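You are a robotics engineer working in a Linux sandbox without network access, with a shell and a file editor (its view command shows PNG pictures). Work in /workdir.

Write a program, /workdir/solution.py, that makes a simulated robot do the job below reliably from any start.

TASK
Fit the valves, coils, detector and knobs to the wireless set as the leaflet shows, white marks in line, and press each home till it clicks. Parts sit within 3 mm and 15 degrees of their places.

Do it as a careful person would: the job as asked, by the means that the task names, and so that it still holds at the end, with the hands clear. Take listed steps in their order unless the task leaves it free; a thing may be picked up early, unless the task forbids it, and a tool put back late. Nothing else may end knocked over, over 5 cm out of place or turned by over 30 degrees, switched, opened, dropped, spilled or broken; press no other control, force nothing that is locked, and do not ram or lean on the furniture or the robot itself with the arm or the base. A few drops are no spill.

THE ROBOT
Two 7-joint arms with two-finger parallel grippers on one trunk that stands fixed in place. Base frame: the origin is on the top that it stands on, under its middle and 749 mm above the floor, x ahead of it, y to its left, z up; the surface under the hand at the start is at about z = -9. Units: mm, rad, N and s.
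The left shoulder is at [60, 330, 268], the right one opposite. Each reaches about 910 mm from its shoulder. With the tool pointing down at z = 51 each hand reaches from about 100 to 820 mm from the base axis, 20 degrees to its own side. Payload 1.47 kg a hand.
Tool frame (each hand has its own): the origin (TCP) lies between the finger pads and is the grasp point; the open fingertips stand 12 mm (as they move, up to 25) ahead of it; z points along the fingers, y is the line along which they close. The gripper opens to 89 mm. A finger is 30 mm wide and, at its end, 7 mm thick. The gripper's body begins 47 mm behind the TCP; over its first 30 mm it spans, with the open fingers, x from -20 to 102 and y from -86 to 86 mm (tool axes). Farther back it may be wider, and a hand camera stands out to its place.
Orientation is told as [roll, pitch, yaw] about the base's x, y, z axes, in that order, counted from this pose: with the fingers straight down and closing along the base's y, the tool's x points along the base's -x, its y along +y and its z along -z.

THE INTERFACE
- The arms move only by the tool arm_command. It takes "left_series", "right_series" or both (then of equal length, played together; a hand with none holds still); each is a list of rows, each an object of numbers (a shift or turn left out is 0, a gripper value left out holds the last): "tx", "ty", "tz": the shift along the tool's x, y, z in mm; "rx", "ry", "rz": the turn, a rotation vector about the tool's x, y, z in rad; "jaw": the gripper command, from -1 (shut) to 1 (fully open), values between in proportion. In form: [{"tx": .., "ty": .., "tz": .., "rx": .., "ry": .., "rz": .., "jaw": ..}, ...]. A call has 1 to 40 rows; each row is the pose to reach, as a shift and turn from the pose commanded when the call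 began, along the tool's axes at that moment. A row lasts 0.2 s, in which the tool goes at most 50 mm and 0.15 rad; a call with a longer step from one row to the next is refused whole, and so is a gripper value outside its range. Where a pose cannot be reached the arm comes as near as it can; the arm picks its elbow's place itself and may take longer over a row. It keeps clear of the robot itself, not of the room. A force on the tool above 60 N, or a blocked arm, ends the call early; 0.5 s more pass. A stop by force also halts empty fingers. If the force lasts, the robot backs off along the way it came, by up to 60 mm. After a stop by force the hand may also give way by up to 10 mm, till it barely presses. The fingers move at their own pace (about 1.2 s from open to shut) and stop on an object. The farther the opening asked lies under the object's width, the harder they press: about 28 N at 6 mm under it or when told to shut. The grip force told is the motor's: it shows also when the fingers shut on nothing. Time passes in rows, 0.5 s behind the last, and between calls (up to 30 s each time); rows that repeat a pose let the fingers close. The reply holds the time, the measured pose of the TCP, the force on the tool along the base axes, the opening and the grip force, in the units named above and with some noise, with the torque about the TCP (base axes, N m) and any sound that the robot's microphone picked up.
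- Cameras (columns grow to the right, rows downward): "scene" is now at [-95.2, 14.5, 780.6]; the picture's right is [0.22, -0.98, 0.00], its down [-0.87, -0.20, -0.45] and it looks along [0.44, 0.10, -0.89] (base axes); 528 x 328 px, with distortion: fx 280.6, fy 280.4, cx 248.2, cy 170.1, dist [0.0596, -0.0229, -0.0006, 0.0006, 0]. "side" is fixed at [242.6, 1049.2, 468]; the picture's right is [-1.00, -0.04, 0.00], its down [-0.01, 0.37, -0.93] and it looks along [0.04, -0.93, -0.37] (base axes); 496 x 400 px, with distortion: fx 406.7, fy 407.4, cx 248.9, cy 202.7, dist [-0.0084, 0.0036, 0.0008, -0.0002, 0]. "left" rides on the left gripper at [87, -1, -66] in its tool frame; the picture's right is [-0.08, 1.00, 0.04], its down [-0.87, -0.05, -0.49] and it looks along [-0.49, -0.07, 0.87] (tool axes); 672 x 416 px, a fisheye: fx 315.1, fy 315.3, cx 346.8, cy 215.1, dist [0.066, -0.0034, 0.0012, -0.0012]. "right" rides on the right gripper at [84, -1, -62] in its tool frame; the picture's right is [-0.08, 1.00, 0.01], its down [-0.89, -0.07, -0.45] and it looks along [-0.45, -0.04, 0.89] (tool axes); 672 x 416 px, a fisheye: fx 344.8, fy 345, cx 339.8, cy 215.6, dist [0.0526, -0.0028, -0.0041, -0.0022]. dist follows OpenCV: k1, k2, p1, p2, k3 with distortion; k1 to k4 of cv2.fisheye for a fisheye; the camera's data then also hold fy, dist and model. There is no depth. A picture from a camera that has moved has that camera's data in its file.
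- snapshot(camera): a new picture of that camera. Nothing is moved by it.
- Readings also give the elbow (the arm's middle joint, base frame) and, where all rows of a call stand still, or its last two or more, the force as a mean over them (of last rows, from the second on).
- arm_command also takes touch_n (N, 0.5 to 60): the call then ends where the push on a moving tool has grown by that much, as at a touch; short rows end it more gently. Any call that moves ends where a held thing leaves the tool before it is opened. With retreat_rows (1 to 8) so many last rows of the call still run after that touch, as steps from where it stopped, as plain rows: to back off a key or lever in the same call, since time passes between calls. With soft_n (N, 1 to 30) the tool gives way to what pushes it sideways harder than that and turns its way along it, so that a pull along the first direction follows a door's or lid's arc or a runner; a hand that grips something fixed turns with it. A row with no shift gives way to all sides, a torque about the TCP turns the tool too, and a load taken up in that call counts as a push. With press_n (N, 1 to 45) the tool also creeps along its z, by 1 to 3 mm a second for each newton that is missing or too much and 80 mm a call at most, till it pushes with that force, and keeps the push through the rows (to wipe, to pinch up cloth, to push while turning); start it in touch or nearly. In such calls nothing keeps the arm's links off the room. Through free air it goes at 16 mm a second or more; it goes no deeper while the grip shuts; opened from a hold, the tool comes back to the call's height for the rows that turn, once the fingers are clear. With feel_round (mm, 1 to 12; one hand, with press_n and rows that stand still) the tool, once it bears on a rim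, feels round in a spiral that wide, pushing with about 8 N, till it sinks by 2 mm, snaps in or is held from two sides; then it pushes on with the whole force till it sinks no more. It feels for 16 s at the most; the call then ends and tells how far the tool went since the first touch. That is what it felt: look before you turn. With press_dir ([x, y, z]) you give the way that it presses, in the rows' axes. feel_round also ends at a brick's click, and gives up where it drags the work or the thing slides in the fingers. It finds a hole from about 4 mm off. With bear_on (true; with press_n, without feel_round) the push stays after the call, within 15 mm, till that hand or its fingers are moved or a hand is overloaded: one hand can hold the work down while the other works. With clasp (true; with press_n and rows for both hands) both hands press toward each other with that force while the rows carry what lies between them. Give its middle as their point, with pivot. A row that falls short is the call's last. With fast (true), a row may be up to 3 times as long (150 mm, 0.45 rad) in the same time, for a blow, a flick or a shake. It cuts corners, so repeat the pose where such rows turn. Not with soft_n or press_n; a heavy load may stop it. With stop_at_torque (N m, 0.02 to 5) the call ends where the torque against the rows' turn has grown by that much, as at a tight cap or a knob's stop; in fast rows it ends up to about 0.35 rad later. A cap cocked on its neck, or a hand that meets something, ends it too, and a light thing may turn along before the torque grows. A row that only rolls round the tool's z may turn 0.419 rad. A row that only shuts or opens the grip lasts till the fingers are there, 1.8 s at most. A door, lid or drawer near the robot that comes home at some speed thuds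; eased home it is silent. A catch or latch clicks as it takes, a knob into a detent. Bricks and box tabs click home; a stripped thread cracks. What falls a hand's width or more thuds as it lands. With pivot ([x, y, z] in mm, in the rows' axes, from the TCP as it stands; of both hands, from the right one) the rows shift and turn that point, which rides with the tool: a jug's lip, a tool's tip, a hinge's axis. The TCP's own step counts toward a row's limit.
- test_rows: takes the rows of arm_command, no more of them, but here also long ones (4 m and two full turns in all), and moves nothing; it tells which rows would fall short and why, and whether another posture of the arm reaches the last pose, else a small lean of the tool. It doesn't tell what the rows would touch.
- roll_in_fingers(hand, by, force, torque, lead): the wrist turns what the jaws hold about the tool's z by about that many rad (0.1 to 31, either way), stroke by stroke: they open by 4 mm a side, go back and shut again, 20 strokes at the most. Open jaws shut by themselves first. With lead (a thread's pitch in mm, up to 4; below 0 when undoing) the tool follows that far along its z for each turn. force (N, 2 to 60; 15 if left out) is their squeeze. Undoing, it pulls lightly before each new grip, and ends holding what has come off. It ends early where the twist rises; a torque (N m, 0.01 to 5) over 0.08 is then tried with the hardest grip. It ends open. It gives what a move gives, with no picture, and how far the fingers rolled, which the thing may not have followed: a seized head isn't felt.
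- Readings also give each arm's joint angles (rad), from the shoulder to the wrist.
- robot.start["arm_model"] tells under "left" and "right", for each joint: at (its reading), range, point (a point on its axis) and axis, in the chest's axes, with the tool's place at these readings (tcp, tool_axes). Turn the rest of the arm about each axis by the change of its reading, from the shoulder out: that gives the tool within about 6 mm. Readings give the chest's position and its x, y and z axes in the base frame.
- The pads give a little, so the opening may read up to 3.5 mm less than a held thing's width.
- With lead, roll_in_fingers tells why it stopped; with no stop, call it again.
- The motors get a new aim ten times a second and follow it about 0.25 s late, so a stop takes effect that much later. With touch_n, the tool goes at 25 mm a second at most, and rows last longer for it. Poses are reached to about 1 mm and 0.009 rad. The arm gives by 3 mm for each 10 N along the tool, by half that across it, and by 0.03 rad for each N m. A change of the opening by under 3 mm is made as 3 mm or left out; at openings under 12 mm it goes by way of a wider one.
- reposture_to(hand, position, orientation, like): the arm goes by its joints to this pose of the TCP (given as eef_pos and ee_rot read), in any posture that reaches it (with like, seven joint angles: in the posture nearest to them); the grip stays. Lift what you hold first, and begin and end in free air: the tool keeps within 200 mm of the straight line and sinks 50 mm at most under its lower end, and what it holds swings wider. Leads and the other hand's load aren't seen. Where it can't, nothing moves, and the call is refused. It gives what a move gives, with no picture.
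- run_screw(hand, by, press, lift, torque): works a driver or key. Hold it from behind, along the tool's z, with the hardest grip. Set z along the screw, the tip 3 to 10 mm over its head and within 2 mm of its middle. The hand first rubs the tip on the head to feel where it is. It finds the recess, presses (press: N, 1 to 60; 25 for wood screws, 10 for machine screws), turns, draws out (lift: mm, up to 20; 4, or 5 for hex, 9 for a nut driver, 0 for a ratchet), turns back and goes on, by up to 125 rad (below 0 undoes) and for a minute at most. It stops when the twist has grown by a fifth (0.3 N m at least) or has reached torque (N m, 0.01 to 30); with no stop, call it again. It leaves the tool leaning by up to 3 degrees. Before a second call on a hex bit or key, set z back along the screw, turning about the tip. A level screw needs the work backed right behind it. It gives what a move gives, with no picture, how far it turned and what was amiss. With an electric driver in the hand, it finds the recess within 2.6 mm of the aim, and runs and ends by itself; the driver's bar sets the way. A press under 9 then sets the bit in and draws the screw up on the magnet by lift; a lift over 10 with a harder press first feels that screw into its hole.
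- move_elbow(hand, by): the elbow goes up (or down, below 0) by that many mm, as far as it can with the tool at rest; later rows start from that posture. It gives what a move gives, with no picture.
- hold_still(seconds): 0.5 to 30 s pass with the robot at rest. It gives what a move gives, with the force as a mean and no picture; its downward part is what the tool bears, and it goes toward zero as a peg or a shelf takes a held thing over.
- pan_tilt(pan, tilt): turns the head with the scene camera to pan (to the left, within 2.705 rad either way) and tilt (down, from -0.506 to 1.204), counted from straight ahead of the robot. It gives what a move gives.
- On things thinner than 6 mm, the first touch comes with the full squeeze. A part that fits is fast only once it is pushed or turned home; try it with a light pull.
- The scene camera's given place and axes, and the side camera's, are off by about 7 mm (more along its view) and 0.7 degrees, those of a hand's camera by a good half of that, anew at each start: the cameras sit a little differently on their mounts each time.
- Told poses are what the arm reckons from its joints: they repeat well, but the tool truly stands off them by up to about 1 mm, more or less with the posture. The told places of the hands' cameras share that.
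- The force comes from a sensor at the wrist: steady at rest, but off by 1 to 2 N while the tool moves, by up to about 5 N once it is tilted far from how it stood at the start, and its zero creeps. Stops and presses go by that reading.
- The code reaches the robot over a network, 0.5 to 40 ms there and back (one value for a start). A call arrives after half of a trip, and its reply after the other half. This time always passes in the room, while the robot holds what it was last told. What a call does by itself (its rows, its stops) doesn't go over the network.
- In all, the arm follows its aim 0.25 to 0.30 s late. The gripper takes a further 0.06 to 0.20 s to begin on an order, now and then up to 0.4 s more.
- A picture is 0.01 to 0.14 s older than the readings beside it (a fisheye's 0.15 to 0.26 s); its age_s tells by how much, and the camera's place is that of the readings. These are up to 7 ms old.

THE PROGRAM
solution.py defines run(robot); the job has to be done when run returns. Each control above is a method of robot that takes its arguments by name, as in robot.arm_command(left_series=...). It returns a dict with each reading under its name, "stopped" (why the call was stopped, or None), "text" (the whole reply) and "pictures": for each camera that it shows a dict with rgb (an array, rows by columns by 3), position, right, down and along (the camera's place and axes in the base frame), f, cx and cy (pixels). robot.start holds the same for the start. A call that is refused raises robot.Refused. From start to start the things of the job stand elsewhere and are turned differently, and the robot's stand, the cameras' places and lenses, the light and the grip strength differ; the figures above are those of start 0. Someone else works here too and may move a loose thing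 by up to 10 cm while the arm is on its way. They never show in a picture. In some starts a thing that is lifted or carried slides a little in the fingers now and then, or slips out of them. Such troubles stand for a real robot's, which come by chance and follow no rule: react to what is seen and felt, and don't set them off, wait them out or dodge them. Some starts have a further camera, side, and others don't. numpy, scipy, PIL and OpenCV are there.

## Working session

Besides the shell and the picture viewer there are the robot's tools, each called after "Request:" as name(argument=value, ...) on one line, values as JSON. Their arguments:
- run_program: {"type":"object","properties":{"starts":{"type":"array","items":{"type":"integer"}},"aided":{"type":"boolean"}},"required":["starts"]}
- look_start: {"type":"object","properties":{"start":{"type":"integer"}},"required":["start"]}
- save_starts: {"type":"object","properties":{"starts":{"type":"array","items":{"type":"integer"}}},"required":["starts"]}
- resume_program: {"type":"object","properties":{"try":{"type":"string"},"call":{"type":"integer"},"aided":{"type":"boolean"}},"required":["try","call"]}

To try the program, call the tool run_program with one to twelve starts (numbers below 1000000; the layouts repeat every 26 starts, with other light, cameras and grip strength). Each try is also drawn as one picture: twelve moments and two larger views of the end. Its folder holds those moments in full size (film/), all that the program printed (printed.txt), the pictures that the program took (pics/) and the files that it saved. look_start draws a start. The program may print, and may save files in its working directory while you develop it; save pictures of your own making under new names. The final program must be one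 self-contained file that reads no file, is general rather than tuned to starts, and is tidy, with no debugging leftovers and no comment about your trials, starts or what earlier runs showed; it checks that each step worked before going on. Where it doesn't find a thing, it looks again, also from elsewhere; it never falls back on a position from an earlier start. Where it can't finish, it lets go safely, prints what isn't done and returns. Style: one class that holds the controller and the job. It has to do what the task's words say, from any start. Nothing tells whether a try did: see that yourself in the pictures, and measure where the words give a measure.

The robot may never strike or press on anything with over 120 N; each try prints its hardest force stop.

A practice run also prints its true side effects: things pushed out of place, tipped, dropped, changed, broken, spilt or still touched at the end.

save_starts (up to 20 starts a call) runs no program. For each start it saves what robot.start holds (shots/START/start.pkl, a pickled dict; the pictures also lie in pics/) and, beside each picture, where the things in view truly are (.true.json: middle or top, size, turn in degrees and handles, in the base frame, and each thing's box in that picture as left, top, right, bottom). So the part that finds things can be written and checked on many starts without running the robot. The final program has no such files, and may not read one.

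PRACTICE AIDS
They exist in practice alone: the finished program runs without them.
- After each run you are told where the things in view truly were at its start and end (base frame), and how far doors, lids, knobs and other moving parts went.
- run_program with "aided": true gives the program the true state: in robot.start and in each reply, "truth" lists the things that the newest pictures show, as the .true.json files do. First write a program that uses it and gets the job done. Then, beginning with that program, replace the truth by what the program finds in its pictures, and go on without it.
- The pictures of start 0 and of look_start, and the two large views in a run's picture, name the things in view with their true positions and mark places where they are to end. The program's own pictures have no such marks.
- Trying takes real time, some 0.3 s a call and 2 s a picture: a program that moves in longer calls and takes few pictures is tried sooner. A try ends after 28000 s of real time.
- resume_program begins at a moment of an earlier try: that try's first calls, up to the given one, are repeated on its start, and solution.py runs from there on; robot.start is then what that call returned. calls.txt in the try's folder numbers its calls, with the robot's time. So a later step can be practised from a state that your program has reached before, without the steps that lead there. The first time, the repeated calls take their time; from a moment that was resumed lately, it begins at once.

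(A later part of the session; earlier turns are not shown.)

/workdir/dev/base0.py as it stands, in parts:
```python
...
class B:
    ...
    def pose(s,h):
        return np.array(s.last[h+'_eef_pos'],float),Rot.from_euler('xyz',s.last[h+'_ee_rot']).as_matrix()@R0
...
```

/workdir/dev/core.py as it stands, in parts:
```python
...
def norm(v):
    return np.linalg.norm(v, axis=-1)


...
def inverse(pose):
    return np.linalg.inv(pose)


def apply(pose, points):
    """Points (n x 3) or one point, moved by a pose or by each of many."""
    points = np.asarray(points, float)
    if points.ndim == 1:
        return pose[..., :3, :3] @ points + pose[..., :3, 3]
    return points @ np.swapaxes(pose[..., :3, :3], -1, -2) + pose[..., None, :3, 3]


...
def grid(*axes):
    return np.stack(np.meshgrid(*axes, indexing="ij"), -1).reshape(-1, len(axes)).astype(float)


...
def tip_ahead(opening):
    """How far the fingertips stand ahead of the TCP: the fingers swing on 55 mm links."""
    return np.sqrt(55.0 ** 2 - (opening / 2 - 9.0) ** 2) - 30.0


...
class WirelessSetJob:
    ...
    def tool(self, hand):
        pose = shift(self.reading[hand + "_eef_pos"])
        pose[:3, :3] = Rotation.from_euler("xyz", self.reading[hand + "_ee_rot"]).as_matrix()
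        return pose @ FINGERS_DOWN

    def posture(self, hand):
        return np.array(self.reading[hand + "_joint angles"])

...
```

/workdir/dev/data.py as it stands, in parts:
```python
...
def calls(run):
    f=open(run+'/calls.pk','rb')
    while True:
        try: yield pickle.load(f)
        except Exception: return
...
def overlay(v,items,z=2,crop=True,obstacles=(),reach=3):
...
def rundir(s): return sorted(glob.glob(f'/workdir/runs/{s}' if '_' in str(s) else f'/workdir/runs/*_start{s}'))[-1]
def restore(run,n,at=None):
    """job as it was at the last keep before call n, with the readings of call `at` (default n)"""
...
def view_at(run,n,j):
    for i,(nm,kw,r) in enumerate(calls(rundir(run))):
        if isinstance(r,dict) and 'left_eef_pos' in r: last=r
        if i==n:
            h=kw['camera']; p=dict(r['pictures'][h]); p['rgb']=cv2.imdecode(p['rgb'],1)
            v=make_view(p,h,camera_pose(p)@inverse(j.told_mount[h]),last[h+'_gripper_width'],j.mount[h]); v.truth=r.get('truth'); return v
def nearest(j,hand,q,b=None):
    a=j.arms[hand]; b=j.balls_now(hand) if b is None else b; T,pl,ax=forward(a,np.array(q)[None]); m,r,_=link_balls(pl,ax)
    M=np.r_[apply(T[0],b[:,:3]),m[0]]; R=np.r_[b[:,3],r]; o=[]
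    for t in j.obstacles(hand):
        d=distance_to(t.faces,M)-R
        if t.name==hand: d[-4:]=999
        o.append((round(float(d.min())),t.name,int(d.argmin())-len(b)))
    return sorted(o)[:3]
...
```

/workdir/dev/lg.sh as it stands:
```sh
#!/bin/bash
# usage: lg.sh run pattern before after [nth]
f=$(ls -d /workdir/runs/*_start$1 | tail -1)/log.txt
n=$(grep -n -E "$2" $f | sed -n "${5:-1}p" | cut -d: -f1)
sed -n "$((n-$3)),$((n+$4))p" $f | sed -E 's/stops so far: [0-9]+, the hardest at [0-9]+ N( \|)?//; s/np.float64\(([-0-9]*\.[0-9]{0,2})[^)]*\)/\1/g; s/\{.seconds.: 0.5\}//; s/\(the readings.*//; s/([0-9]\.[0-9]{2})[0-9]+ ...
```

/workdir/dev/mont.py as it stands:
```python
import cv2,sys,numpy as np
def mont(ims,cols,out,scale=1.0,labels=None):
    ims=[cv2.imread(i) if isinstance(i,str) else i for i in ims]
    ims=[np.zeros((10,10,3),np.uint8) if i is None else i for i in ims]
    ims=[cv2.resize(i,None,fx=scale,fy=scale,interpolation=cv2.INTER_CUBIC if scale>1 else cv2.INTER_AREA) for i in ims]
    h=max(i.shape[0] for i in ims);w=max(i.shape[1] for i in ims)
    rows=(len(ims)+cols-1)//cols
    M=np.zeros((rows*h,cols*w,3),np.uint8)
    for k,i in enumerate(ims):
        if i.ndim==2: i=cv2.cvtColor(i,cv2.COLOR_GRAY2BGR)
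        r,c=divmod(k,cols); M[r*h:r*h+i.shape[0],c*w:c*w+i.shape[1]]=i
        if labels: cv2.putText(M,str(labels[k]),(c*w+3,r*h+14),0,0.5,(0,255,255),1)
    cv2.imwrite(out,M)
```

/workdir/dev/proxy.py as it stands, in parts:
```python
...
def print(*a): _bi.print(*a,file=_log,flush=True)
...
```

Request:
run_program(starts=[232,233,235,236,237,240,242,244,247,253,255,257], aided=true)

```text
start 232: the program ran to its end; ended at 1471 s after 920 calls; force stops 0; side effects: none; picture: runs/021_start232/film.png
truly, at the start (base frame, mm): wireless set middle [231.0, -51.0, 38.0], turned 78.0 degrees; green valve middle [388.0, -237.0, 14.0], turned -82.0 degrees; red valve middle [404.0, -148.0, 14.0], turned -65.0 degrees; blue valve middle [332.0, -334.0, 14.0], turned -48.0 degrees; yellow valve middle [340.0, -493.0, 14.0], turned -155.0 degrees; orange coil middle [215.0, 438.0, 7.0], turned -26.0 degrees; purple coil middle [398.0, -38.0, 7.0], turned 140.0 degrees; crystal detector middle [464.0, 99.0, 7.0], turned -177.0 degrees; tuning knob middle [428.0, 340.0, 10.0], turned 10.0 degrees; small knob middle [65.0, 236.0, 10.0], turned 44.0 degrees; tuning knob middle [282.0, 364.0, 10.0], turned -49.0 degrees; leaflet middle [603.0, -83.0, 130.0], turned -101.0 degrees; coil block middle [351.0, 192.0, 8.0], turned -102.0 degrees; valve block middle [203.0, -347.0, 4.0], turned 89.0 degrees
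truly, at the end (base frame, mm): wireless set middle [231.0, -51.0, 38.0], turned 78.0 degrees; green valve middle [204.0, 22.0, 103.0], turned 78.0 degrees; red valve middle [179.0, -94.0, 103.0], turned 79.0 degrees; blue valve middle [217.0, 80.0, 103.0], turned 77.0 degrees; yellow valve middle [191.0, -36.0, 103.0], turned 77.0 degrees; orange coil middle [164.0, -160.0, 104.0], turned -102.0 degrees; purple coil middle [240.0, -176.0, 98.0], turned -102.0 degrees; crystal detector middle [254.0, -111.0, 86.0], turned 78.0 degrees; tuning knob middle [270.0, -45.0, 75.0], turned 79.0 degrees; small knob middle [281.0, 10.0, 75.0], turned -169.0 degrees; tuning knob middle [293.0, 64.0, 75.0], turned 77.0 degrees
drag small knob [214.29  49.79   0.  ] 19.5 [-0.39  0.59 -0.71]
drag small knob [213.53  52.97   0.  ] 18.7 [-0.8   0.3  -0.52]
drag small knob [205.29  79.08   0.  ] 18.4 [-0.8   0.29 -0.52]
TROUBLE small knob the fingers missed it
drag small knob [215.17  45.86   0.  ] 18.2 [ 0.03  0.7  -0.71]
VERDICT OK 1/1 0/-1 1 1 1 2 1/1 1/-1 1/0 2/-1
real 1643 cpu 220

start 233: the program ran to its end; ended at 1238 s after 830 calls; force stops 0; side effects: none; picture: runs/021_start233/film.png
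truly, at the start (base frame, mm): wireless set middle [349.0, 70.0, 40.0], turned 90.0 degrees; green valve middle [161.0, -189.0, 15.0], turned -135.0 degrees; red valve middle [430.0, -382.0, 14.0], turned 180.0 degrees; blue valve middle [125.0, -59.0, 14.0], turned -132.0 degrees; yellow valve middle [238.0, -364.0, 14.0], turned -70.0 degrees; orange coil middle [509.0, 367.0, 6.0], turned 125.0 degrees; purple coil middle [193.0, 120.0, 6.0], turned 88.0 degrees; crystal detector middle [200.0, 295.0, 6.0], turned -152.0 degrees; tuning knob middle [386.0, 526.0, 10.0], turned -71.0 degrees; small knob middle [473.0, 189.0, 10.0], turned 22.0 degrees; tuning knob middle [368.0, 437.0, 10.0], turned -92.0 degrees; coil block middle [361.0, 320.0, 39.0], turned -91.0 degrees; leaflet middle [610.0, 0.0, 127.0], turned -89.0 degrees; valve block middle [327.0, -224.0, 3.0], turned -91.0 degrees
truly, at the end (base frame, mm): wireless set middle [349.0, 70.0, 40.0], turned 90.0 degrees; green valve middle [303.0, 141.0, 110.0], turned 91.0 degrees; red valve middle [305.0, 12.0, 110.0], turned 90.0 degrees; blue valve middle [303.0, 205.0, 110.0], turned 89.0 degrees; yellow valve middle [304.0, 76.0, 110.0], turned 91.0 degrees; orange coil middle [304.0, -59.0, 110.0], turned 90.0 degrees; purple coil middle [387.0, -59.0, 104.0], turned 90.0 degrees; crystal detector middle [387.0, 12.0, 91.0], turned -90.0 degrees; tuning knob middle [388.0, 85.0, 80.0], turned 91.0 degrees; small knob middle [388.0, 145.0, 80.0], turned 21.0 degrees; tuning knob middle [388.0, 205.0, 80.0], turned 96.0 degrees
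drag crystal detector [ 22.43 218.85   0.  ] 19.9 [-0.39 -0.58 -0.71]
VERDICT OK 1/1 1/6 1 1 1 1 2/0 1/1 1/1 1/-1
real 1448 cpu 180

start 235: the program ran to its end; ended at 1134 s after 744 calls; force stops 0; side effects: none; picture: runs/021_start235/film.png
truly, at the start (base frame, mm): wireless set middle [314.0, 96.0, 39.0], turned -80.0 degrees; green valve middle [549.0, -213.0, 14.0], turned 119.0 degrees; red valve middle [395.0, -320.0, 13.0], turned 145.0 degrees; blue valve middle [280.0, -246.0, 19.0], turned 164.0 degrees; yellow valve middle [214.0, -151.0, 14.0], turned -129.0 degrees; orange coil middle [398.0, 380.0, 5.0], turned -43.0 degrees; purple coil middle [476.0, 442.0, 5.0], turned -162.0 degrees; crystal detector middle [254.0, 486.0, 5.0], turned 84.0 degrees; tuning knob middle [58.0, 202.0, 8.0], turned -75.0 degrees; small knob middle [90.0, 475.0, 8.0], turned 89.0 degrees; tuning knob middle [323.0, 491.0, 8.0], turned -157.0 degrees; leaflet middle [574.0, 144.0, 127.0], turned -85.0 degrees; valve block middle [358.0, -190.0, 2.0], turned -81.0 degrees
truly, at the end (base frame, mm): wireless set middle [315.0, 96.0, 39.0], turned -80.0 degrees; green valve middle [371.0, 36.0, 108.0], turned -80.0 degrees; red valve middle [348.0, 160.0, 108.0], turned -79.0 degrees; blue valve middle [382.0, -26.0, 108.0], turned -79.0 degrees; yellow valve middle [359.0, 98.0, 108.0], turned -81.0 degrees; orange coil middle [336.0, 230.0, 108.0], turned -79.0 degrees; purple coil middle [255.0, 215.0, 102.0], turned -79.0 degrees; crystal detector middle [268.0, 146.0, 89.0], turned -80.0 degrees; tuning knob middle [300.0, -41.0, 78.0], turned -79.0 degrees; small knob middle [290.0, 17.0, 78.0], turned -82.0 degrees; tuning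 knob middle [279.0, 75.0, 78.0], turned -80.0 degrees
PRESS small knob False 50 -3.7
VERDICT OK 1/0 1/1 1 2 2 2 2/1 2/-1 2/0 2/1
real 1360 cpu 159

start 236: the program ran to its end; ended at 1157 s after 795 calls; force stops 0; side effects: none; picture: runs/021_start236/film.png
truly, at the start (base frame, mm): wireless set middle [296.0, 174.0, 37.0], turned -80.0 degrees; green valve middle [459.0, 137.0, 14.0], turned -74.0 degrees; red valve middle [111.0, -66.0, 14.0], turned 164.0 degrees; blue valve middle [183.0, -196.0, 14.0], turned 159.0 degrees; yellow valve middle [510.0, -145.0, 14.0], turned 19.0 degrees; orange coil middle [400.0, 385.0, 6.0], turned -158.0 degrees; purple coil middle [435.0, 560.0, 6.0], turned 111.0 degrees; crystal detector middle [207.0, 601.0, 6.0], turned -169.0 degrees; tuning knob middle [94.0, 494.0, 9.0], turned -108.0 degrees; small knob middle [151.0, 194.0, 9.0], turned -4.0 degrees; tuning knob middle [281.0, 514.0, 9.0], turned 51.0 degrees; leaflet middle [581.0, 243.0, 137.0], turned -78.0 degrees; valve block middle [358.0, -139.0, 3.0], turned -65.0 degrees
truly, at the end (base frame, mm): wireless set middle [296.0, 174.0, 37.0], turned -80.0 degrees; green valve middle [349.0, 117.0, 101.0], turned -79.0 degrees; red valve middle [327.0, 233.0, 101.0], turned -80.0 degrees; blue valve middle [359.0, 59.0, 102.0], turned -79.0 degrees; yellow valve middle [337.0, 175.0, 101.0], turned -79.0 degrees; orange coil middle [317.0, 299.0, 102.0], turned -79.0 degrees; purple coil middle [241.0, 285.0, 96.0], turned -80.0 degrees; crystal detector middle [253.0, 220.0, 85.0], turned -79.0 degrees; tuning knob middle [282.0, 45.0, 74.0], turned -80.0 degrees; small knob middle [272.0, 100.0, 74.0], turned -1.0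 degrees; tuning knob middle [263.0, 154.0, 74.0], turned -80.0 degrees
PRESS small knob False 51 -3.5
TROUBLE green valve it slipped out of the fingers
drag green valve [-59.57  -7.15   0.  ] 28.2 [ 0. -0. -1.]
VERDICT OK 1/0 0/0 0 2 1 1 2/0 2/1 0/1 1/1
real 1409 cpu 172

start 237: the program ran to its end; ended at 1140 s after 734 calls; force stops 0; side effects: none; picture: runs/021_start237/film.png
truly, at the start (base frame, mm): wireless set middle [296.0, -15.0, 39.0], turned -80.0 degrees; green valve middle [542.0, -220.0, 16.0], turned -87.0 degrees; red valve middle [233.0, -335.0, 16.0], turned 145.0 degrees; blue valve middle [429.0, -442.0, 16.0], turned -126.0 degrees; yellow valve middle [502.0, -288.0, 16.0], turned 94.0 degrees; orange coil middle [420.0, 205.0, 8.0], turned 161.0 degrees; purple coil middle [422.0, 415.0, 8.0], turned -87.0 degrees; crystal detector middle [426.0, 59.0, 8.0], turned 78.0 degrees; tuning knob middle [62.0, 84.0, 11.0], turned 99.0 degrees; small knob middle [341.0, 334.0, 11.0], turned -127.0 degrees; tuning knob middle [226.0, 351.0, 11.0], turned 177.0 degrees; coil block middle [294.0, 235.0, 38.0], turned 98.0 degrees; valve block middle [359.0, -309.0, 6.0], turned -76.0 degrees; leaflet middle [617.0, 54.0, 127.0], turned -77.0 degrees
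truly, at the end (base frame, mm): wireless set middle [296.0, -15.0, 39.0], turned -80.0 degrees; green valve middle [348.0, -72.0, 103.0], turned -79.0 degrees; red valve middle [328.0, 44.0, 103.0], turned -80.0 degrees; blue valve middle [358.0, -130.0, 103.0], turned -81.0 degrees; yellow valve middle [338.0, -14.0, 103.0], turned -80.0 degrees; orange coil middle [318.0, 108.0, 104.0], turned -79.0 degrees; purple coil middle [243.0, 96.0, 98.0], turned -81.0 degrees; crystal detector middle [254.0, 31.0, 86.0], turned 100.0 degrees; tuning knob middle [263.0, -34.0, 76.0], turned -82.0 degrees; small knob middle [272.0, -89.0, 76.0], turned 148.0 degrees; tuning knob middle [281.0, -143.0, 76.0], turned -84.0 degrees
VERDICT OK 1/-2 1/-4 1 1 2 2 1/0 1/0 1/1 1/-1
real 1357 cpu 156

start 240: the program ran to its end; ended at 1263 s after 821 calls; force stops 0; side effects: none; picture: runs/021_start240/film.png
truly, at the start (base frame, mm): wireless set middle [231.0, -103.0, 34.0], turned 94.0 degrees; green valve middle [445.0, -15.0, 8.0], turned 83.0 degrees; red valve middle [463.0, -274.0, 8.0], turned -65.0 degrees; blue valve middle [482.0, -370.0, 8.0], turned 155.0 degrees; yellow valve middle [446.0, -150.0, 8.0], turned 98.0 degrees; orange coil middle [256.0, 366.0, -1.0], turned -148.0 degrees; purple coil middle [127.0, 234.0, 0.0], turned -65.0 degrees; crystal detector middle [227.0, 175.0, 0.0], turned -106.0 degrees; tuning knob middle [553.0, 312.0, 3.0], turned 122.0 degrees; small knob middle [192.0, 134.0, 3.0], turned 157.0 degrees; tuning knob middle [375.0, 281.0, 3.0], turned 51.0 degrees; coil block middle [346.0, 161.0, 1.0], turned -91.0 degrees; leaflet middle [644.0, 6.0, 116.0], turned -95.0 degrees; valve block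 middle [357.0, -388.0, -3.0], turned -86.0 degrees
truly, at the end (base frame, mm): wireless set middle [231.0, -103.0, 34.0], turned 94.0 degrees; green valve middle [181.0, -34.0, 106.0], turned 94.0 degrees; red valve middle [190.0, -165.0, 105.0], turned 94.0 degrees; blue valve middle [176.0, 31.0, 105.0], turned 94.0 degrees; yellow valve middle [186.0, -99.0, 105.0], turned 95.0 degrees; orange coil middle [193.0, -238.0, 106.0], turned -86.0 degrees; purple coil middle [278.0, -233.0, 100.0], turned -87.0 degrees; crystal detector middle [273.0, -160.0, 86.0], turned 93.0 degrees; tuning knob middle [271.0, -86.0, 75.0], turned 93.0 degrees; small knob middle [267.0, -25.0, 75.0], turned 166.0 degrees; tuning knob middle [263.0, 37.0, 75.0], turned 93.0 degrees
PRESS small knob False 26 -7.7
drag crystal detector [-19.31  22.96   0.  ] 20.7 [-0. -0. -1.]
drag purple coil [214.6   48.44   0.  ] 23.7 [-0.31  0.63 -0.71]
TROUBLE purple coil the set did not show where it had stood
TROUBLE orange coil the left arm finds no way to its goal
VERDICT OK 1/-1 2/-1 2 1 2 2 2/0 2/1 2/0 1/0
real 1482 cpu 169

start 242: the program ran to its end; ended at 1071 s after 714 calls; force stops 0; side effects: none; picture: runs/021_start242/film.png
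truly, at the start (base frame, mm): wireless set middle [280.0, 203.0, 39.0], turned 87.0 degrees; green valve middle [268.0, -207.0, 13.0], turned -106.0 degrees; red valve middle [408.0, -38.0, 13.0], turned 8.0 degrees; blue valve middle [261.0, -116.0, 46.0], turned -108.0 degrees; yellow valve middle [86.0, -5.0, 13.0], turned -174.0 degrees; orange coil middle [187.0, 607.0, 4.0], turned 101.0 degrees; purple coil middle [140.0, 487.0, 4.0], turned 87.0 degrees; crystal detector middle [332.0, 570.0, 5.0], turned -91.0 degrees; tuning knob middle [402.0, 678.0, 8.0], turned 66.0 degrees; small knob middle [430.0, 349.0, 8.0], turned -23.0 degrees; tuning knob middle [410.0, 542.0, 8.0], turned 80.0 degrees; leaflet middle [581.0, 170.0, 131.0], turned -93.0 degrees; valve block middle [305.0, -88.0, 1.0], turned -100.0 degrees
truly, at the end (base frame, mm): wireless set middle [280.0, 203.0, 39.0], turned 87.0 degrees; green valve middle [238.0, 277.0, 109.0], turned 87.0 degrees; red valve middle [231.0, 146.0, 109.0], turned 87.0 degrees; blue valve middle [241.0, 342.0, 110.0], turned 87.0 degrees; yellow valve middle [235.0, 212.0, 109.0], turned 88.0 degrees; orange coil middle [227.0, 74.0, 110.0], turned -93.0 degrees; purple coil middle [311.0, 70.0, 104.0], turned -93.0 degrees; crystal detector middle [315.0, 142.0, 91.0], turned -93.0 degrees; tuning knob middle [321.0, 216.0, 79.0], turned 88.0 degrees; small knob middle [324.0, 277.0, 79.0], turned -24.0 degrees; tuning knob middle [327.0, 338.0, 79.0], turned 88.0 degrees
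drag yellow valve [ -10.12 -149.66    0.  ] 28.2 [-0.3  -0.17 -0.94]
VERDICT OK 1/1 0/1 1 2 1 1 1/0 1/1 1/0 1/0
real 1324 cpu 164

start 244: the program ran to its end; ended at 1670 s after 1054 calls; force stops 0; side effects: none; picture: runs/021_start244/film.png
truly, at the start (base frame, mm): wireless set middle [518.0, -201.0, 37.0], turned -134.0 degrees; green valve middle [881.0, 95.0, 11.0], turned 99.0 degrees; red valve middle [770.0, -185.0, 11.0], turned 110.0 degrees; blue valve middle [916.0, -242.0, 11.0], turned -148.0 degrees; yellow valve middle [698.0, 76.0, 11.0], turned -158.0 degrees; orange coil middle [546.0, 104.0, 3.0], turned 85.0 degrees; purple coil middle [236.0, -162.0, 3.0], turned 35.0 degrees; crystal detector middle [213.0, -52.0, 3.0], turned 170.0 degrees; tuning knob middle [132.0, -227.0, 6.0], turned 58.0 degrees; small knob middle [165.0, 163.0, 6.0], turned 7.0 degrees; tuning knob middle [154.0, 73.0, 6.0], turned -21.0 degrees; coil block middle [309.0, 4.0, 4.0], turned -4.0 degrees; leaflet middle [668.0, 259.0, 128.0], turned -2.0 degrees
truly, at the end (base frame, mm): wireless set middle [517.0, -200.0, 37.0], turned -134.0 degrees; green valve middle [496.0, -282.0, 109.0], turned -133.0 degrees; red valve middle [591.0, -190.0, 108.0], turned -136.0 degrees; blue valve middle [987.0, -219.0, 11.0], turned -178.0 degrees; yellow valve middle [545.0, -237.0, 108.0], turned -133.0 degrees; orange coil middle [642.0, -139.0, 109.0], turned 45.0 degrees; purple coil middle [582.0, -80.0, 102.0], turned 45.0 degrees; crystal detector middle [531.0, -132.0, 89.0], turned 45.0 degrees; tuning knob middle [392.0, -271.0, 78.0], turned -135.0 degrees; small knob middle [435.0, -227.0, 78.0], turned 47.0 degrees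; tuning knob middle [478.0, -183.0, 78.0], turned -133.0 degrees; valve block middle [847.0, -61.0, 0.0], turned -4.0 degrees
drag green valve [-219.7    11.51    0.  ] 29.7 [ 0.46 -0.13 -0.88]
drag blue valve [-146.84  -30.63    0.  ] 33.3 [ 0.7  -0.04 -0.71]
TROUBLE blue valve no hand can take it where it lies
TROUBLE blue valve no hand can take it where it lies
TROUBLE blue valve no hand can take it where it lies
TROUBLE blue valve no hand can take it where it lies
TROUBLE blue valve no hand can take it where it lies
TROUBLE blue valve no hand can take it where it lies
TROUBLE blue valve it is no longer where it was
TROUBLE blue valve it is no longer where it was
TROUBLE blue valve it is no longer where it was
TROUBLE blue valve it is no longer where it was
TROUBLE blue valve it is no longer where it was
TROUBLE blue valve it is no longer where it was
TROUBLE blue valve it is no longer where it was
TROUBLE blue valve its white mark is not to be seen
Traceback (most recent call last):
  File "solution.py", line 1860, in fit_part
    self.next_step(part)
    ~~~~~~~~~~~~~~^^^^^^
  File "solution.py", line 1852, in next_step
    self.take(part)
    ~~~~~~~~~^^^^^^
  File "solution.py", line 1621, in take
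    self.read_mark(part)
    ~~~~~~~~~~~~~~^^^^^^
  File "solution.py", line 1422, in read_mark
    raise RuntimeError("its white mark is not to be seen")
RuntimeError: its white mark is not to be seen

During handling of the above exception, another exception occurred:

Traceback (most recent call last):
  File "solution.py", line 1963, in run
    try: j.run(); verdict(j)
         ~~~~~^^
  File "solution.py", line 1886, in run
    self.fit_part(part)
    ~~~~~~~~~~~~~^^^^^^
  File "solution.py", line 1870, in fit_part
    assert self.troubles < 14, "stuck"  # DEV
           ^^^^^^^^^^^^^^^^^^
AssertionError: stuck

real 1855 cpu 321

start 247: the program ran to its end; ended at 1262 s after 783 calls; force stops 0; side effects: none; picture: runs/021_start247/film.png
truly, at the start (base frame, mm): wireless set middle [321.0, -77.0, 38.0], turned -105.0 degrees; green valve middle [462.0, -80.0, 12.0], turned 162.0 degrees; red valve middle [45.0, -149.0, 12.0], turned -17.0 degrees; blue valve middle [164.0, -421.0, 12.0], turned -159.0 degrees; yellow valve middle [388.0, -360.0, 12.0], turned 114.0 degrees; orange coil middle [586.0, 193.0, 4.0], turned -173.0 degrees; purple coil middle [314.0, 446.0, 4.0], turned 165.0 degrees; crystal detector middle [139.0, 201.0, 4.0], turned 176.0 degrees; tuning knob middle [510.0, 166.0, 7.0], turned 31.0 degrees; small knob middle [249.0, 221.0, 7.0], turned -7.0 degrees; tuning knob middle [446.0, 289.0, 7.0], turned 177.0 degrees; leaflet middle [597.0, -122.0, 122.0], turned -102.0 degrees; coil block middle [387.0, 195.0, 5.0], turned -107.0 degrees; valve block middle [257.0, -383.0, 1.0], turned -82.0 degrees
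truly, at the end (base frame, mm): wireless set middle [321.0, -77.0, 38.0], turned -105.0 degrees; green valve middle [347.0, -157.0, 107.0], turned -105.0 degrees; red valve middle [380.0, -32.0, 107.0], turned -105.0 degrees; blue valve middle [330.0, -219.0, 107.0], turned -107.0 degrees; yellow valve middle [364.0, -94.0, 107.0], turned -104.0 degrees; orange coil middle [398.0, 37.0, 108.0], turned -104.0 degrees; purple coil middle [318.0, 59.0, 102.0], turned 75.0 degrees; crystal detector middle [300.0, -11.0, 89.0], turned -104.0 degrees; tuning knob middle [248.0, -197.0, 78.0], turned -105.0 degrees; small knob middle [264.0, -139.0, 78.0], turned -103.0 degrees; tuning knob middle [279.0, -81.0, 78.0], turned -106.0 degrees
TROUBLE tuning knob the fingers missed it
drag crystal detector [76.53 64.37  0.  ] 20.5 [-0.33  0.34 -0.88]
drag green valve [ 70.72 208.32   0.  ] 29.0 [ 0. -0. -1.]
VERDICT OK 1/-1 1/0 2 2 2 2 1/0 1/1 1/0 1/-2
real 1464 cpu 182

start 253: the program ran to its end; ended at 1788 s after 1159 calls; force stops 0; side effects: none; picture: runs/021_start253/film.png
truly, at the start (base frame, mm): wireless set middle [223.0, -38.0, 35.0], turned -104.0 degrees; green valve middle [455.0, -64.0, 12.0], turned -18.0 degrees; red valve middle [425.0, -263.0, 17.0], turned 29.0 degrees; blue valve middle [171.0, -401.0, 12.0], turned 92.0 degrees; yellow valve middle [564.0, -209.0, 12.0], turned -46.0 degrees; orange coil middle [422.0, 199.0, 5.0], turned -16.0 degrees; purple coil middle [416.0, 51.0, 5.0], turned -111.0 degrees; crystal detector middle [83.0, 221.0, 5.0], turned -5.0 degrees; tuning knob middle [410.0, 335.0, 8.0], turned -176.0 degrees; small knob middle [148.0, 304.0, 8.0], turned 72.0 degrees; tuning knob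 middle [304.0, 348.0, 8.0], turned 72.0 degrees; coil block middle [309.0, 235.0, 6.0], turned -53.0 degrees; leaflet middle [597.0, 59.0, 130.0], turned -81.0 degrees; valve block middle [348.0, -316.0, 2.0], turned -76.0 degrees
truly, at the end (base frame, mm): wireless set middle [223.0, -38.0, 35.0], turned -104.0 degrees; green valve middle [248.0, -109.0, 98.0], turned -104.0 degrees; red valve middle [275.0, 3.0, 98.0], turned -103.0 degrees; blue valve middle [234.0, -165.0, 98.0], turned -103.0 degrees; yellow valve middle [261.0, -53.0, 99.0], turned -103.0 degrees; orange coil middle [290.0, 66.0, 99.0], turned -104.0 degrees; purple coil middle [218.0, 83.0, 93.0], turned -103.0 degrees; crystal detector middle [203.0, 21.0, 81.0], turned -103.0 degrees; tuning knob middle [186.0, -42.0, 71.0], turned -104.0 degrees; small knob middle [173.0, -95.0, 71.0], turned 64.0 degrees; tuning knob middle [160.0, -147.0, 71.0], turned -104.0 degrees
TROUBLE tuning knob the fingers missed it
TROUBLE small knob the left arm finds no way to its goal
TROUBLE small knob the left arm finds no way to its goal
TROUBLE small knob the left arm finds no way to its goal
TROUBLE small knob the left arm finds no way to its goal
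TROUBLE small knob the left arm finds no way to its goal
TROUBLE small knob the left arm finds no way to its goal
TROUBLE small knob the left arm finds no way to its goal
LOST small knob LookupError('it is nowhere to be seen')
drag crystal detector [168.46 141.49   0.  ] 21.8 [-0.63  0.32 -0.71]
VERDICT OK 0/0 1/0 1 1 1 2 1/1 1/1 1/0 1/1
real 1906 cpu 274

start 255: the program ran to its end; ended at 1293 s after 818 calls; force stops 0; side effects: none; picture: runs/021_start255/film.png
truly, at the start (base frame, mm): wireless set middle [201.0, -62.0, 43.0], turned -87.0 degrees; green valve middle [372.0, -158.0, 17.0], turned 0.0 degrees; red valve middle [394.0, -32.0, 17.0], turned -165.0 degrees; blue valve middle [475.0, -270.0, 16.0], turned -30.0 degrees; yellow valve middle [221.0, -483.0, 17.0], turned 155.0 degrees; orange coil middle [374.0, 303.0, 8.0], turned 82.0 degrees; purple coil middle [97.0, 211.0, 8.0], turned -139.0 degrees; crystal detector middle [422.0, 173.0, 8.0], turned 124.0 degrees; tuning knob middle [202.0, 313.0, 11.0], turned 105.0 degrees; small knob middle [341.0, 122.0, 11.0], turned 150.0 degrees; tuning knob middle [261.0, 441.0, 11.0], turned -120.0 degrees; leaflet middle [612.0, -60.0, 123.0], turned -87.0 degrees; coil block middle [283.0, 209.0, 41.0], turned 97.0 degrees; valve block middle [324.0, -335.0, 5.0], turned -82.0 degrees
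truly, at the end (base frame, mm): wireless set middle [201.0, -62.0, 43.0], turned -87.0 degrees; green valve middle [249.0, -132.0, 115.0], turned -88.0 degrees; red valve middle [244.0, -1.0, 115.0], turned -89.0 degrees; blue valve middle [252.0, -198.0, 114.0], turned -86.0 degrees; yellow valve middle [247.0, -66.0, 115.0], turned -88.0 degrees; orange coil middle [241.0, 73.0, 115.0], turned -87.0 degrees; purple coil middle [156.0, 69.0, 109.0], turned -88.0 degrees; crystal detector middle [159.0, -5.0, 95.0], turned -87.0 degrees; tuning knob middle [161.0, -79.0, 84.0], turned -89.0 degrees; small knob middle [164.0, -140.0, 84.0], turned 152.0 degrees; tuning knob middle [167.0, -202.0, 84.0], turned -87.0 degrees
PRESS small knob False 26 -4.7
drag purple coil [ 23.73 -18.35   0.  ] 35.3 [-0.45  0.12 -0.88]
drag purple coil [ 98.42 196.76   0.  ] 21.2 [-0.29  0.17 -0.94]
TROUBLE purple coil the left arm finds no way to its goal
drag purple coil [132.37 175.72   0.  ] 21.7 [ 0.12  0.46 -0.88]
VERDICT OK 1/-2 1/0 1 1 1 1 2/-2 2/-1 3/-1 3/1
real 1533 cpu 200

start 257: the program ran to its end; ended at 1194 s after 768 calls; force stops 0; side effects: none; picture: runs/021_start257/film.png
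truly, at the start (base frame, mm): 
truly, at the end (base frame, mm): wireless set middle [324.0, -45.0, 35.0], turned -91.0 degrees; green valve middle [366.0, -112.0, 101.0], turned -92.0 degrees; red valve middle [368.0, 9.0, 100.0], turned -91.0 degrees; blue valve middle [364.0, -171.0, 100.0], turned -90.0 degrees; yellow valve middle [368.0, -51.0, 100.0], turned -95.0 degrees; orange coil middle [369.0, 76.0, 101.0], turned -91.0 degrees; purple coil middle [291.0, 77.0, 95.0], turned -91.0 degrees; crystal detector middle [290.0, 10.0, 83.0], turned -91.0 degrees; tuning knob middle [287.0, -58.0, 72.0], turned -91.0 degrees; small knob middle [287.0, -114.0, 72.0], turned -41.0 degrees; tuning knob middle [286.0, -170.0, 72.0], turned -91.0 degrees
TROUBLE purple coil it slipped out of the fingers
drag orange coil [60.59 79.55  0.  ] 25.6 [-0.3  -0.16 -0.94]
VERDICT OK 0/0 1/0 1 1 1 1 1/0 2/-4 1/-1 1/1
real 1399 cpu 170
```

```bash
cd /workdir/dev; W=190 ./lg.sh 244 "^drag blue" 12 12; cat > tmp.py <<'E'
from data import *
prev=None
for i,(nm,kw,r) in enumerate(calls(rundir(244))):
    if isinstance(r,dict):
        for t in r.get('truth') or []:
            if t['name']=='blue valve' and (prev is None or norm(np.subtract(t['centre'],prev))>2): print(i,nm,t['centre'],t['yaw'],t['tilt']); prev=t['centre']
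E
OMP_NUM_THREADS=1 python3 tmp.py
```

```text
  #782 travel/<genexpr>/swing r t1215.1 p[860.0, -315.5, 92.5] F[-3.4, -2.0, 1.5] w46.8 g0.0  
  #783 spot/look_at/look r t1216.1 p[860.0, -315.4, 93.0] F[-3.4, -2.1, 1.9] w46.8 g0.1  
  #784 spot/look_at/look snap right
  #785 travel/<genexpr>/swing r t1217.9 p[857.5, -238.1, 119.2] F[-0.8, 0.0, 0.0] w46.8 g0.1  
  #786 spot/look_at/look r t1219.0 p[857.6, -238.0, 119.4] F[-0.3, -0.1, 0.4] w46.8 g0.1  
  #787 spot/look_at/look snap right
spot blue valve [(0.8, 1, 0.05), (0.47, 1, 0.05), (0.39, 55, 0.05)]
located OFF [ 1.05 -0.18  0.19] yaw -9.0 tilt 87
  #788 drag/touch_top/set_jaw r t1226.0 p[857.6, -238.1, 119.4] F[-0.4, -0.1, 0.4] w0.0 g19.2   cpu 5.3
  #789 travel/<genexpr>/swing r t1228.7 p[923.1, -269.7, 114.8] F[-0.2, -0.9, 0.3] w0.0 g19.3  
  #790 touch_top/move/follow r t1230.8 p[924.1, -269.8, 75.3] F[-0.1, -0.6, 0.9] w0.0 g19.0 {'touch_n': 4} 
  #791 touch_top/move/follow r t1234.6 p[923.9, -269.3, 53.2] F[-0.1, -1.2, 1.7] w0.0 g18.8 {'touch_n': 3} 
drag blue valve [-146.84  -30.63    0.  ] 33.3 [ 0.7  -0.04 -0.71]
  #792 drag/move/follow r t1242.1 p[780.4, -299.2, 21.2] F[1.5, -0.9, 3.2] w0.0 g19.3 {'press_n': 5} the right wrist leant on something, up to 12 N
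  #793 rise/move/follow r t1243.2 p[777.3, -299.9, 70.4] F[0.0, -1.1, 0.3] w0.0 g19.4  the right wrist leant on something, up to 11 N
  #794 rise/move/follow r t1244.3 p[776.9, -299.3, 110.3] F[-0.6, -0.5, 0.3] w0.0 g19.1  
  #795 travel/<genexpr>/swing r t1246.2 p[725.0, -310.8, 120.1] F[-2.1, -1.1, 0.8] w0.0 g19.0  
  #796 spot/look_at/look r t1247.2 p[724.9, -311.4, 119.5] F[-2.1, -1.0, 1.1] w0.0 g19.5  
  #797 spot/look_at/look snap right
  #798 travel/<genexpr>/swing r t1249.1 p[756.4, -345.7, 111.0] F[-3.9, -1.1, 1.6] w0.0 g19.3  
  #799 spot/look_at/look r t1250.1 p[756.2, -345.0, 110.7] F[-3.8, -1.0, 1.6] w0.0 g19.3  
  #800 spot/look_at/look snap right
spot blue valve []
  #801 travel/<genexpr>/swing r t1252.2 p[767.3, -361.2, 232.6] F[-2.3, -0.2, 1.2] w0.0 g19.2   cpu 0.9
  #802 spot/look_at/look r t1253.2 p[767.0, -361.1, 231.6] F[-2.4, -0.3, 0.9] w0.0 g19.0  
0 start [916.0, -242.0, 11.0] -148.0 87
791 arm_command [918.0, -241.0, 11.0] -147.0 87
792 arm_command [987.0, -219.0, 11.0] -178.0 87
```

```bash
cd /workdir/dev; cat > tmp.py <<'E'
from data import *
j,p=restore('021_start244',788,791); T=j.tool('right'); print(j.scale,j.table,apply(p.pose,p.hull)[:,2].max())
print(apply(inverse(p.pose)@T,grid((-15,15),(-7,0,7),[tip_ahead(0)])),p.pose[:3,:3],T[:3,:3])
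j,p=restore('021_start244',788,792); print(nearest(j,'right',j.posture('right')))
v=view_at('021_start244',787,j); a=overlay(v,[(p.model,p.pose)],z=1,crop=False); v=view_at('021_start244',803,j)
cv2.imwrite('/workdir/v/a.png',np.hstack([a,np.uint8(v.rgb[...,::-1])]))
E
OMP_NUM_THREADS=1 python3 tmp.py; grep -H "leant on" ../runs/0[12]*/log.txt | sed -E 's/ t[0-9].*the (left|right)//; s/.*runs.//' | cut -c1-150
```

```text
1.0529528343379166 -6.715768737249867 31.13891992941445
[[-11.76  34.54  -4.64]
 [-16.54  36.5    0.08]
 [-21.31  38.46   4.81]
 [ -0.63  14.65  14.87]
 [ -5.41  16.61  19.59]
 [-10.19  18.57  24.32]] [[-0.92  0.02 -0.39]
 [-0.39 -0.05  0.92]
 [ 0.    1.    0.05]] [[-0.61  0.37  0.7 ]
 [ 0.48  0.87 -0.04]
 [-0.63  0.32 -0.71]]
[(-22, 'green valve', 0), (-13, 'yellow valve', 0), (4, 'set', 0)]
021_start244/log.txt:  #792 drag/move/follow r wrist leant on something, up to 12 N
021_start244/log.txt:  #793 rise/move/follow r wrist leant on something, up to 11 N
```

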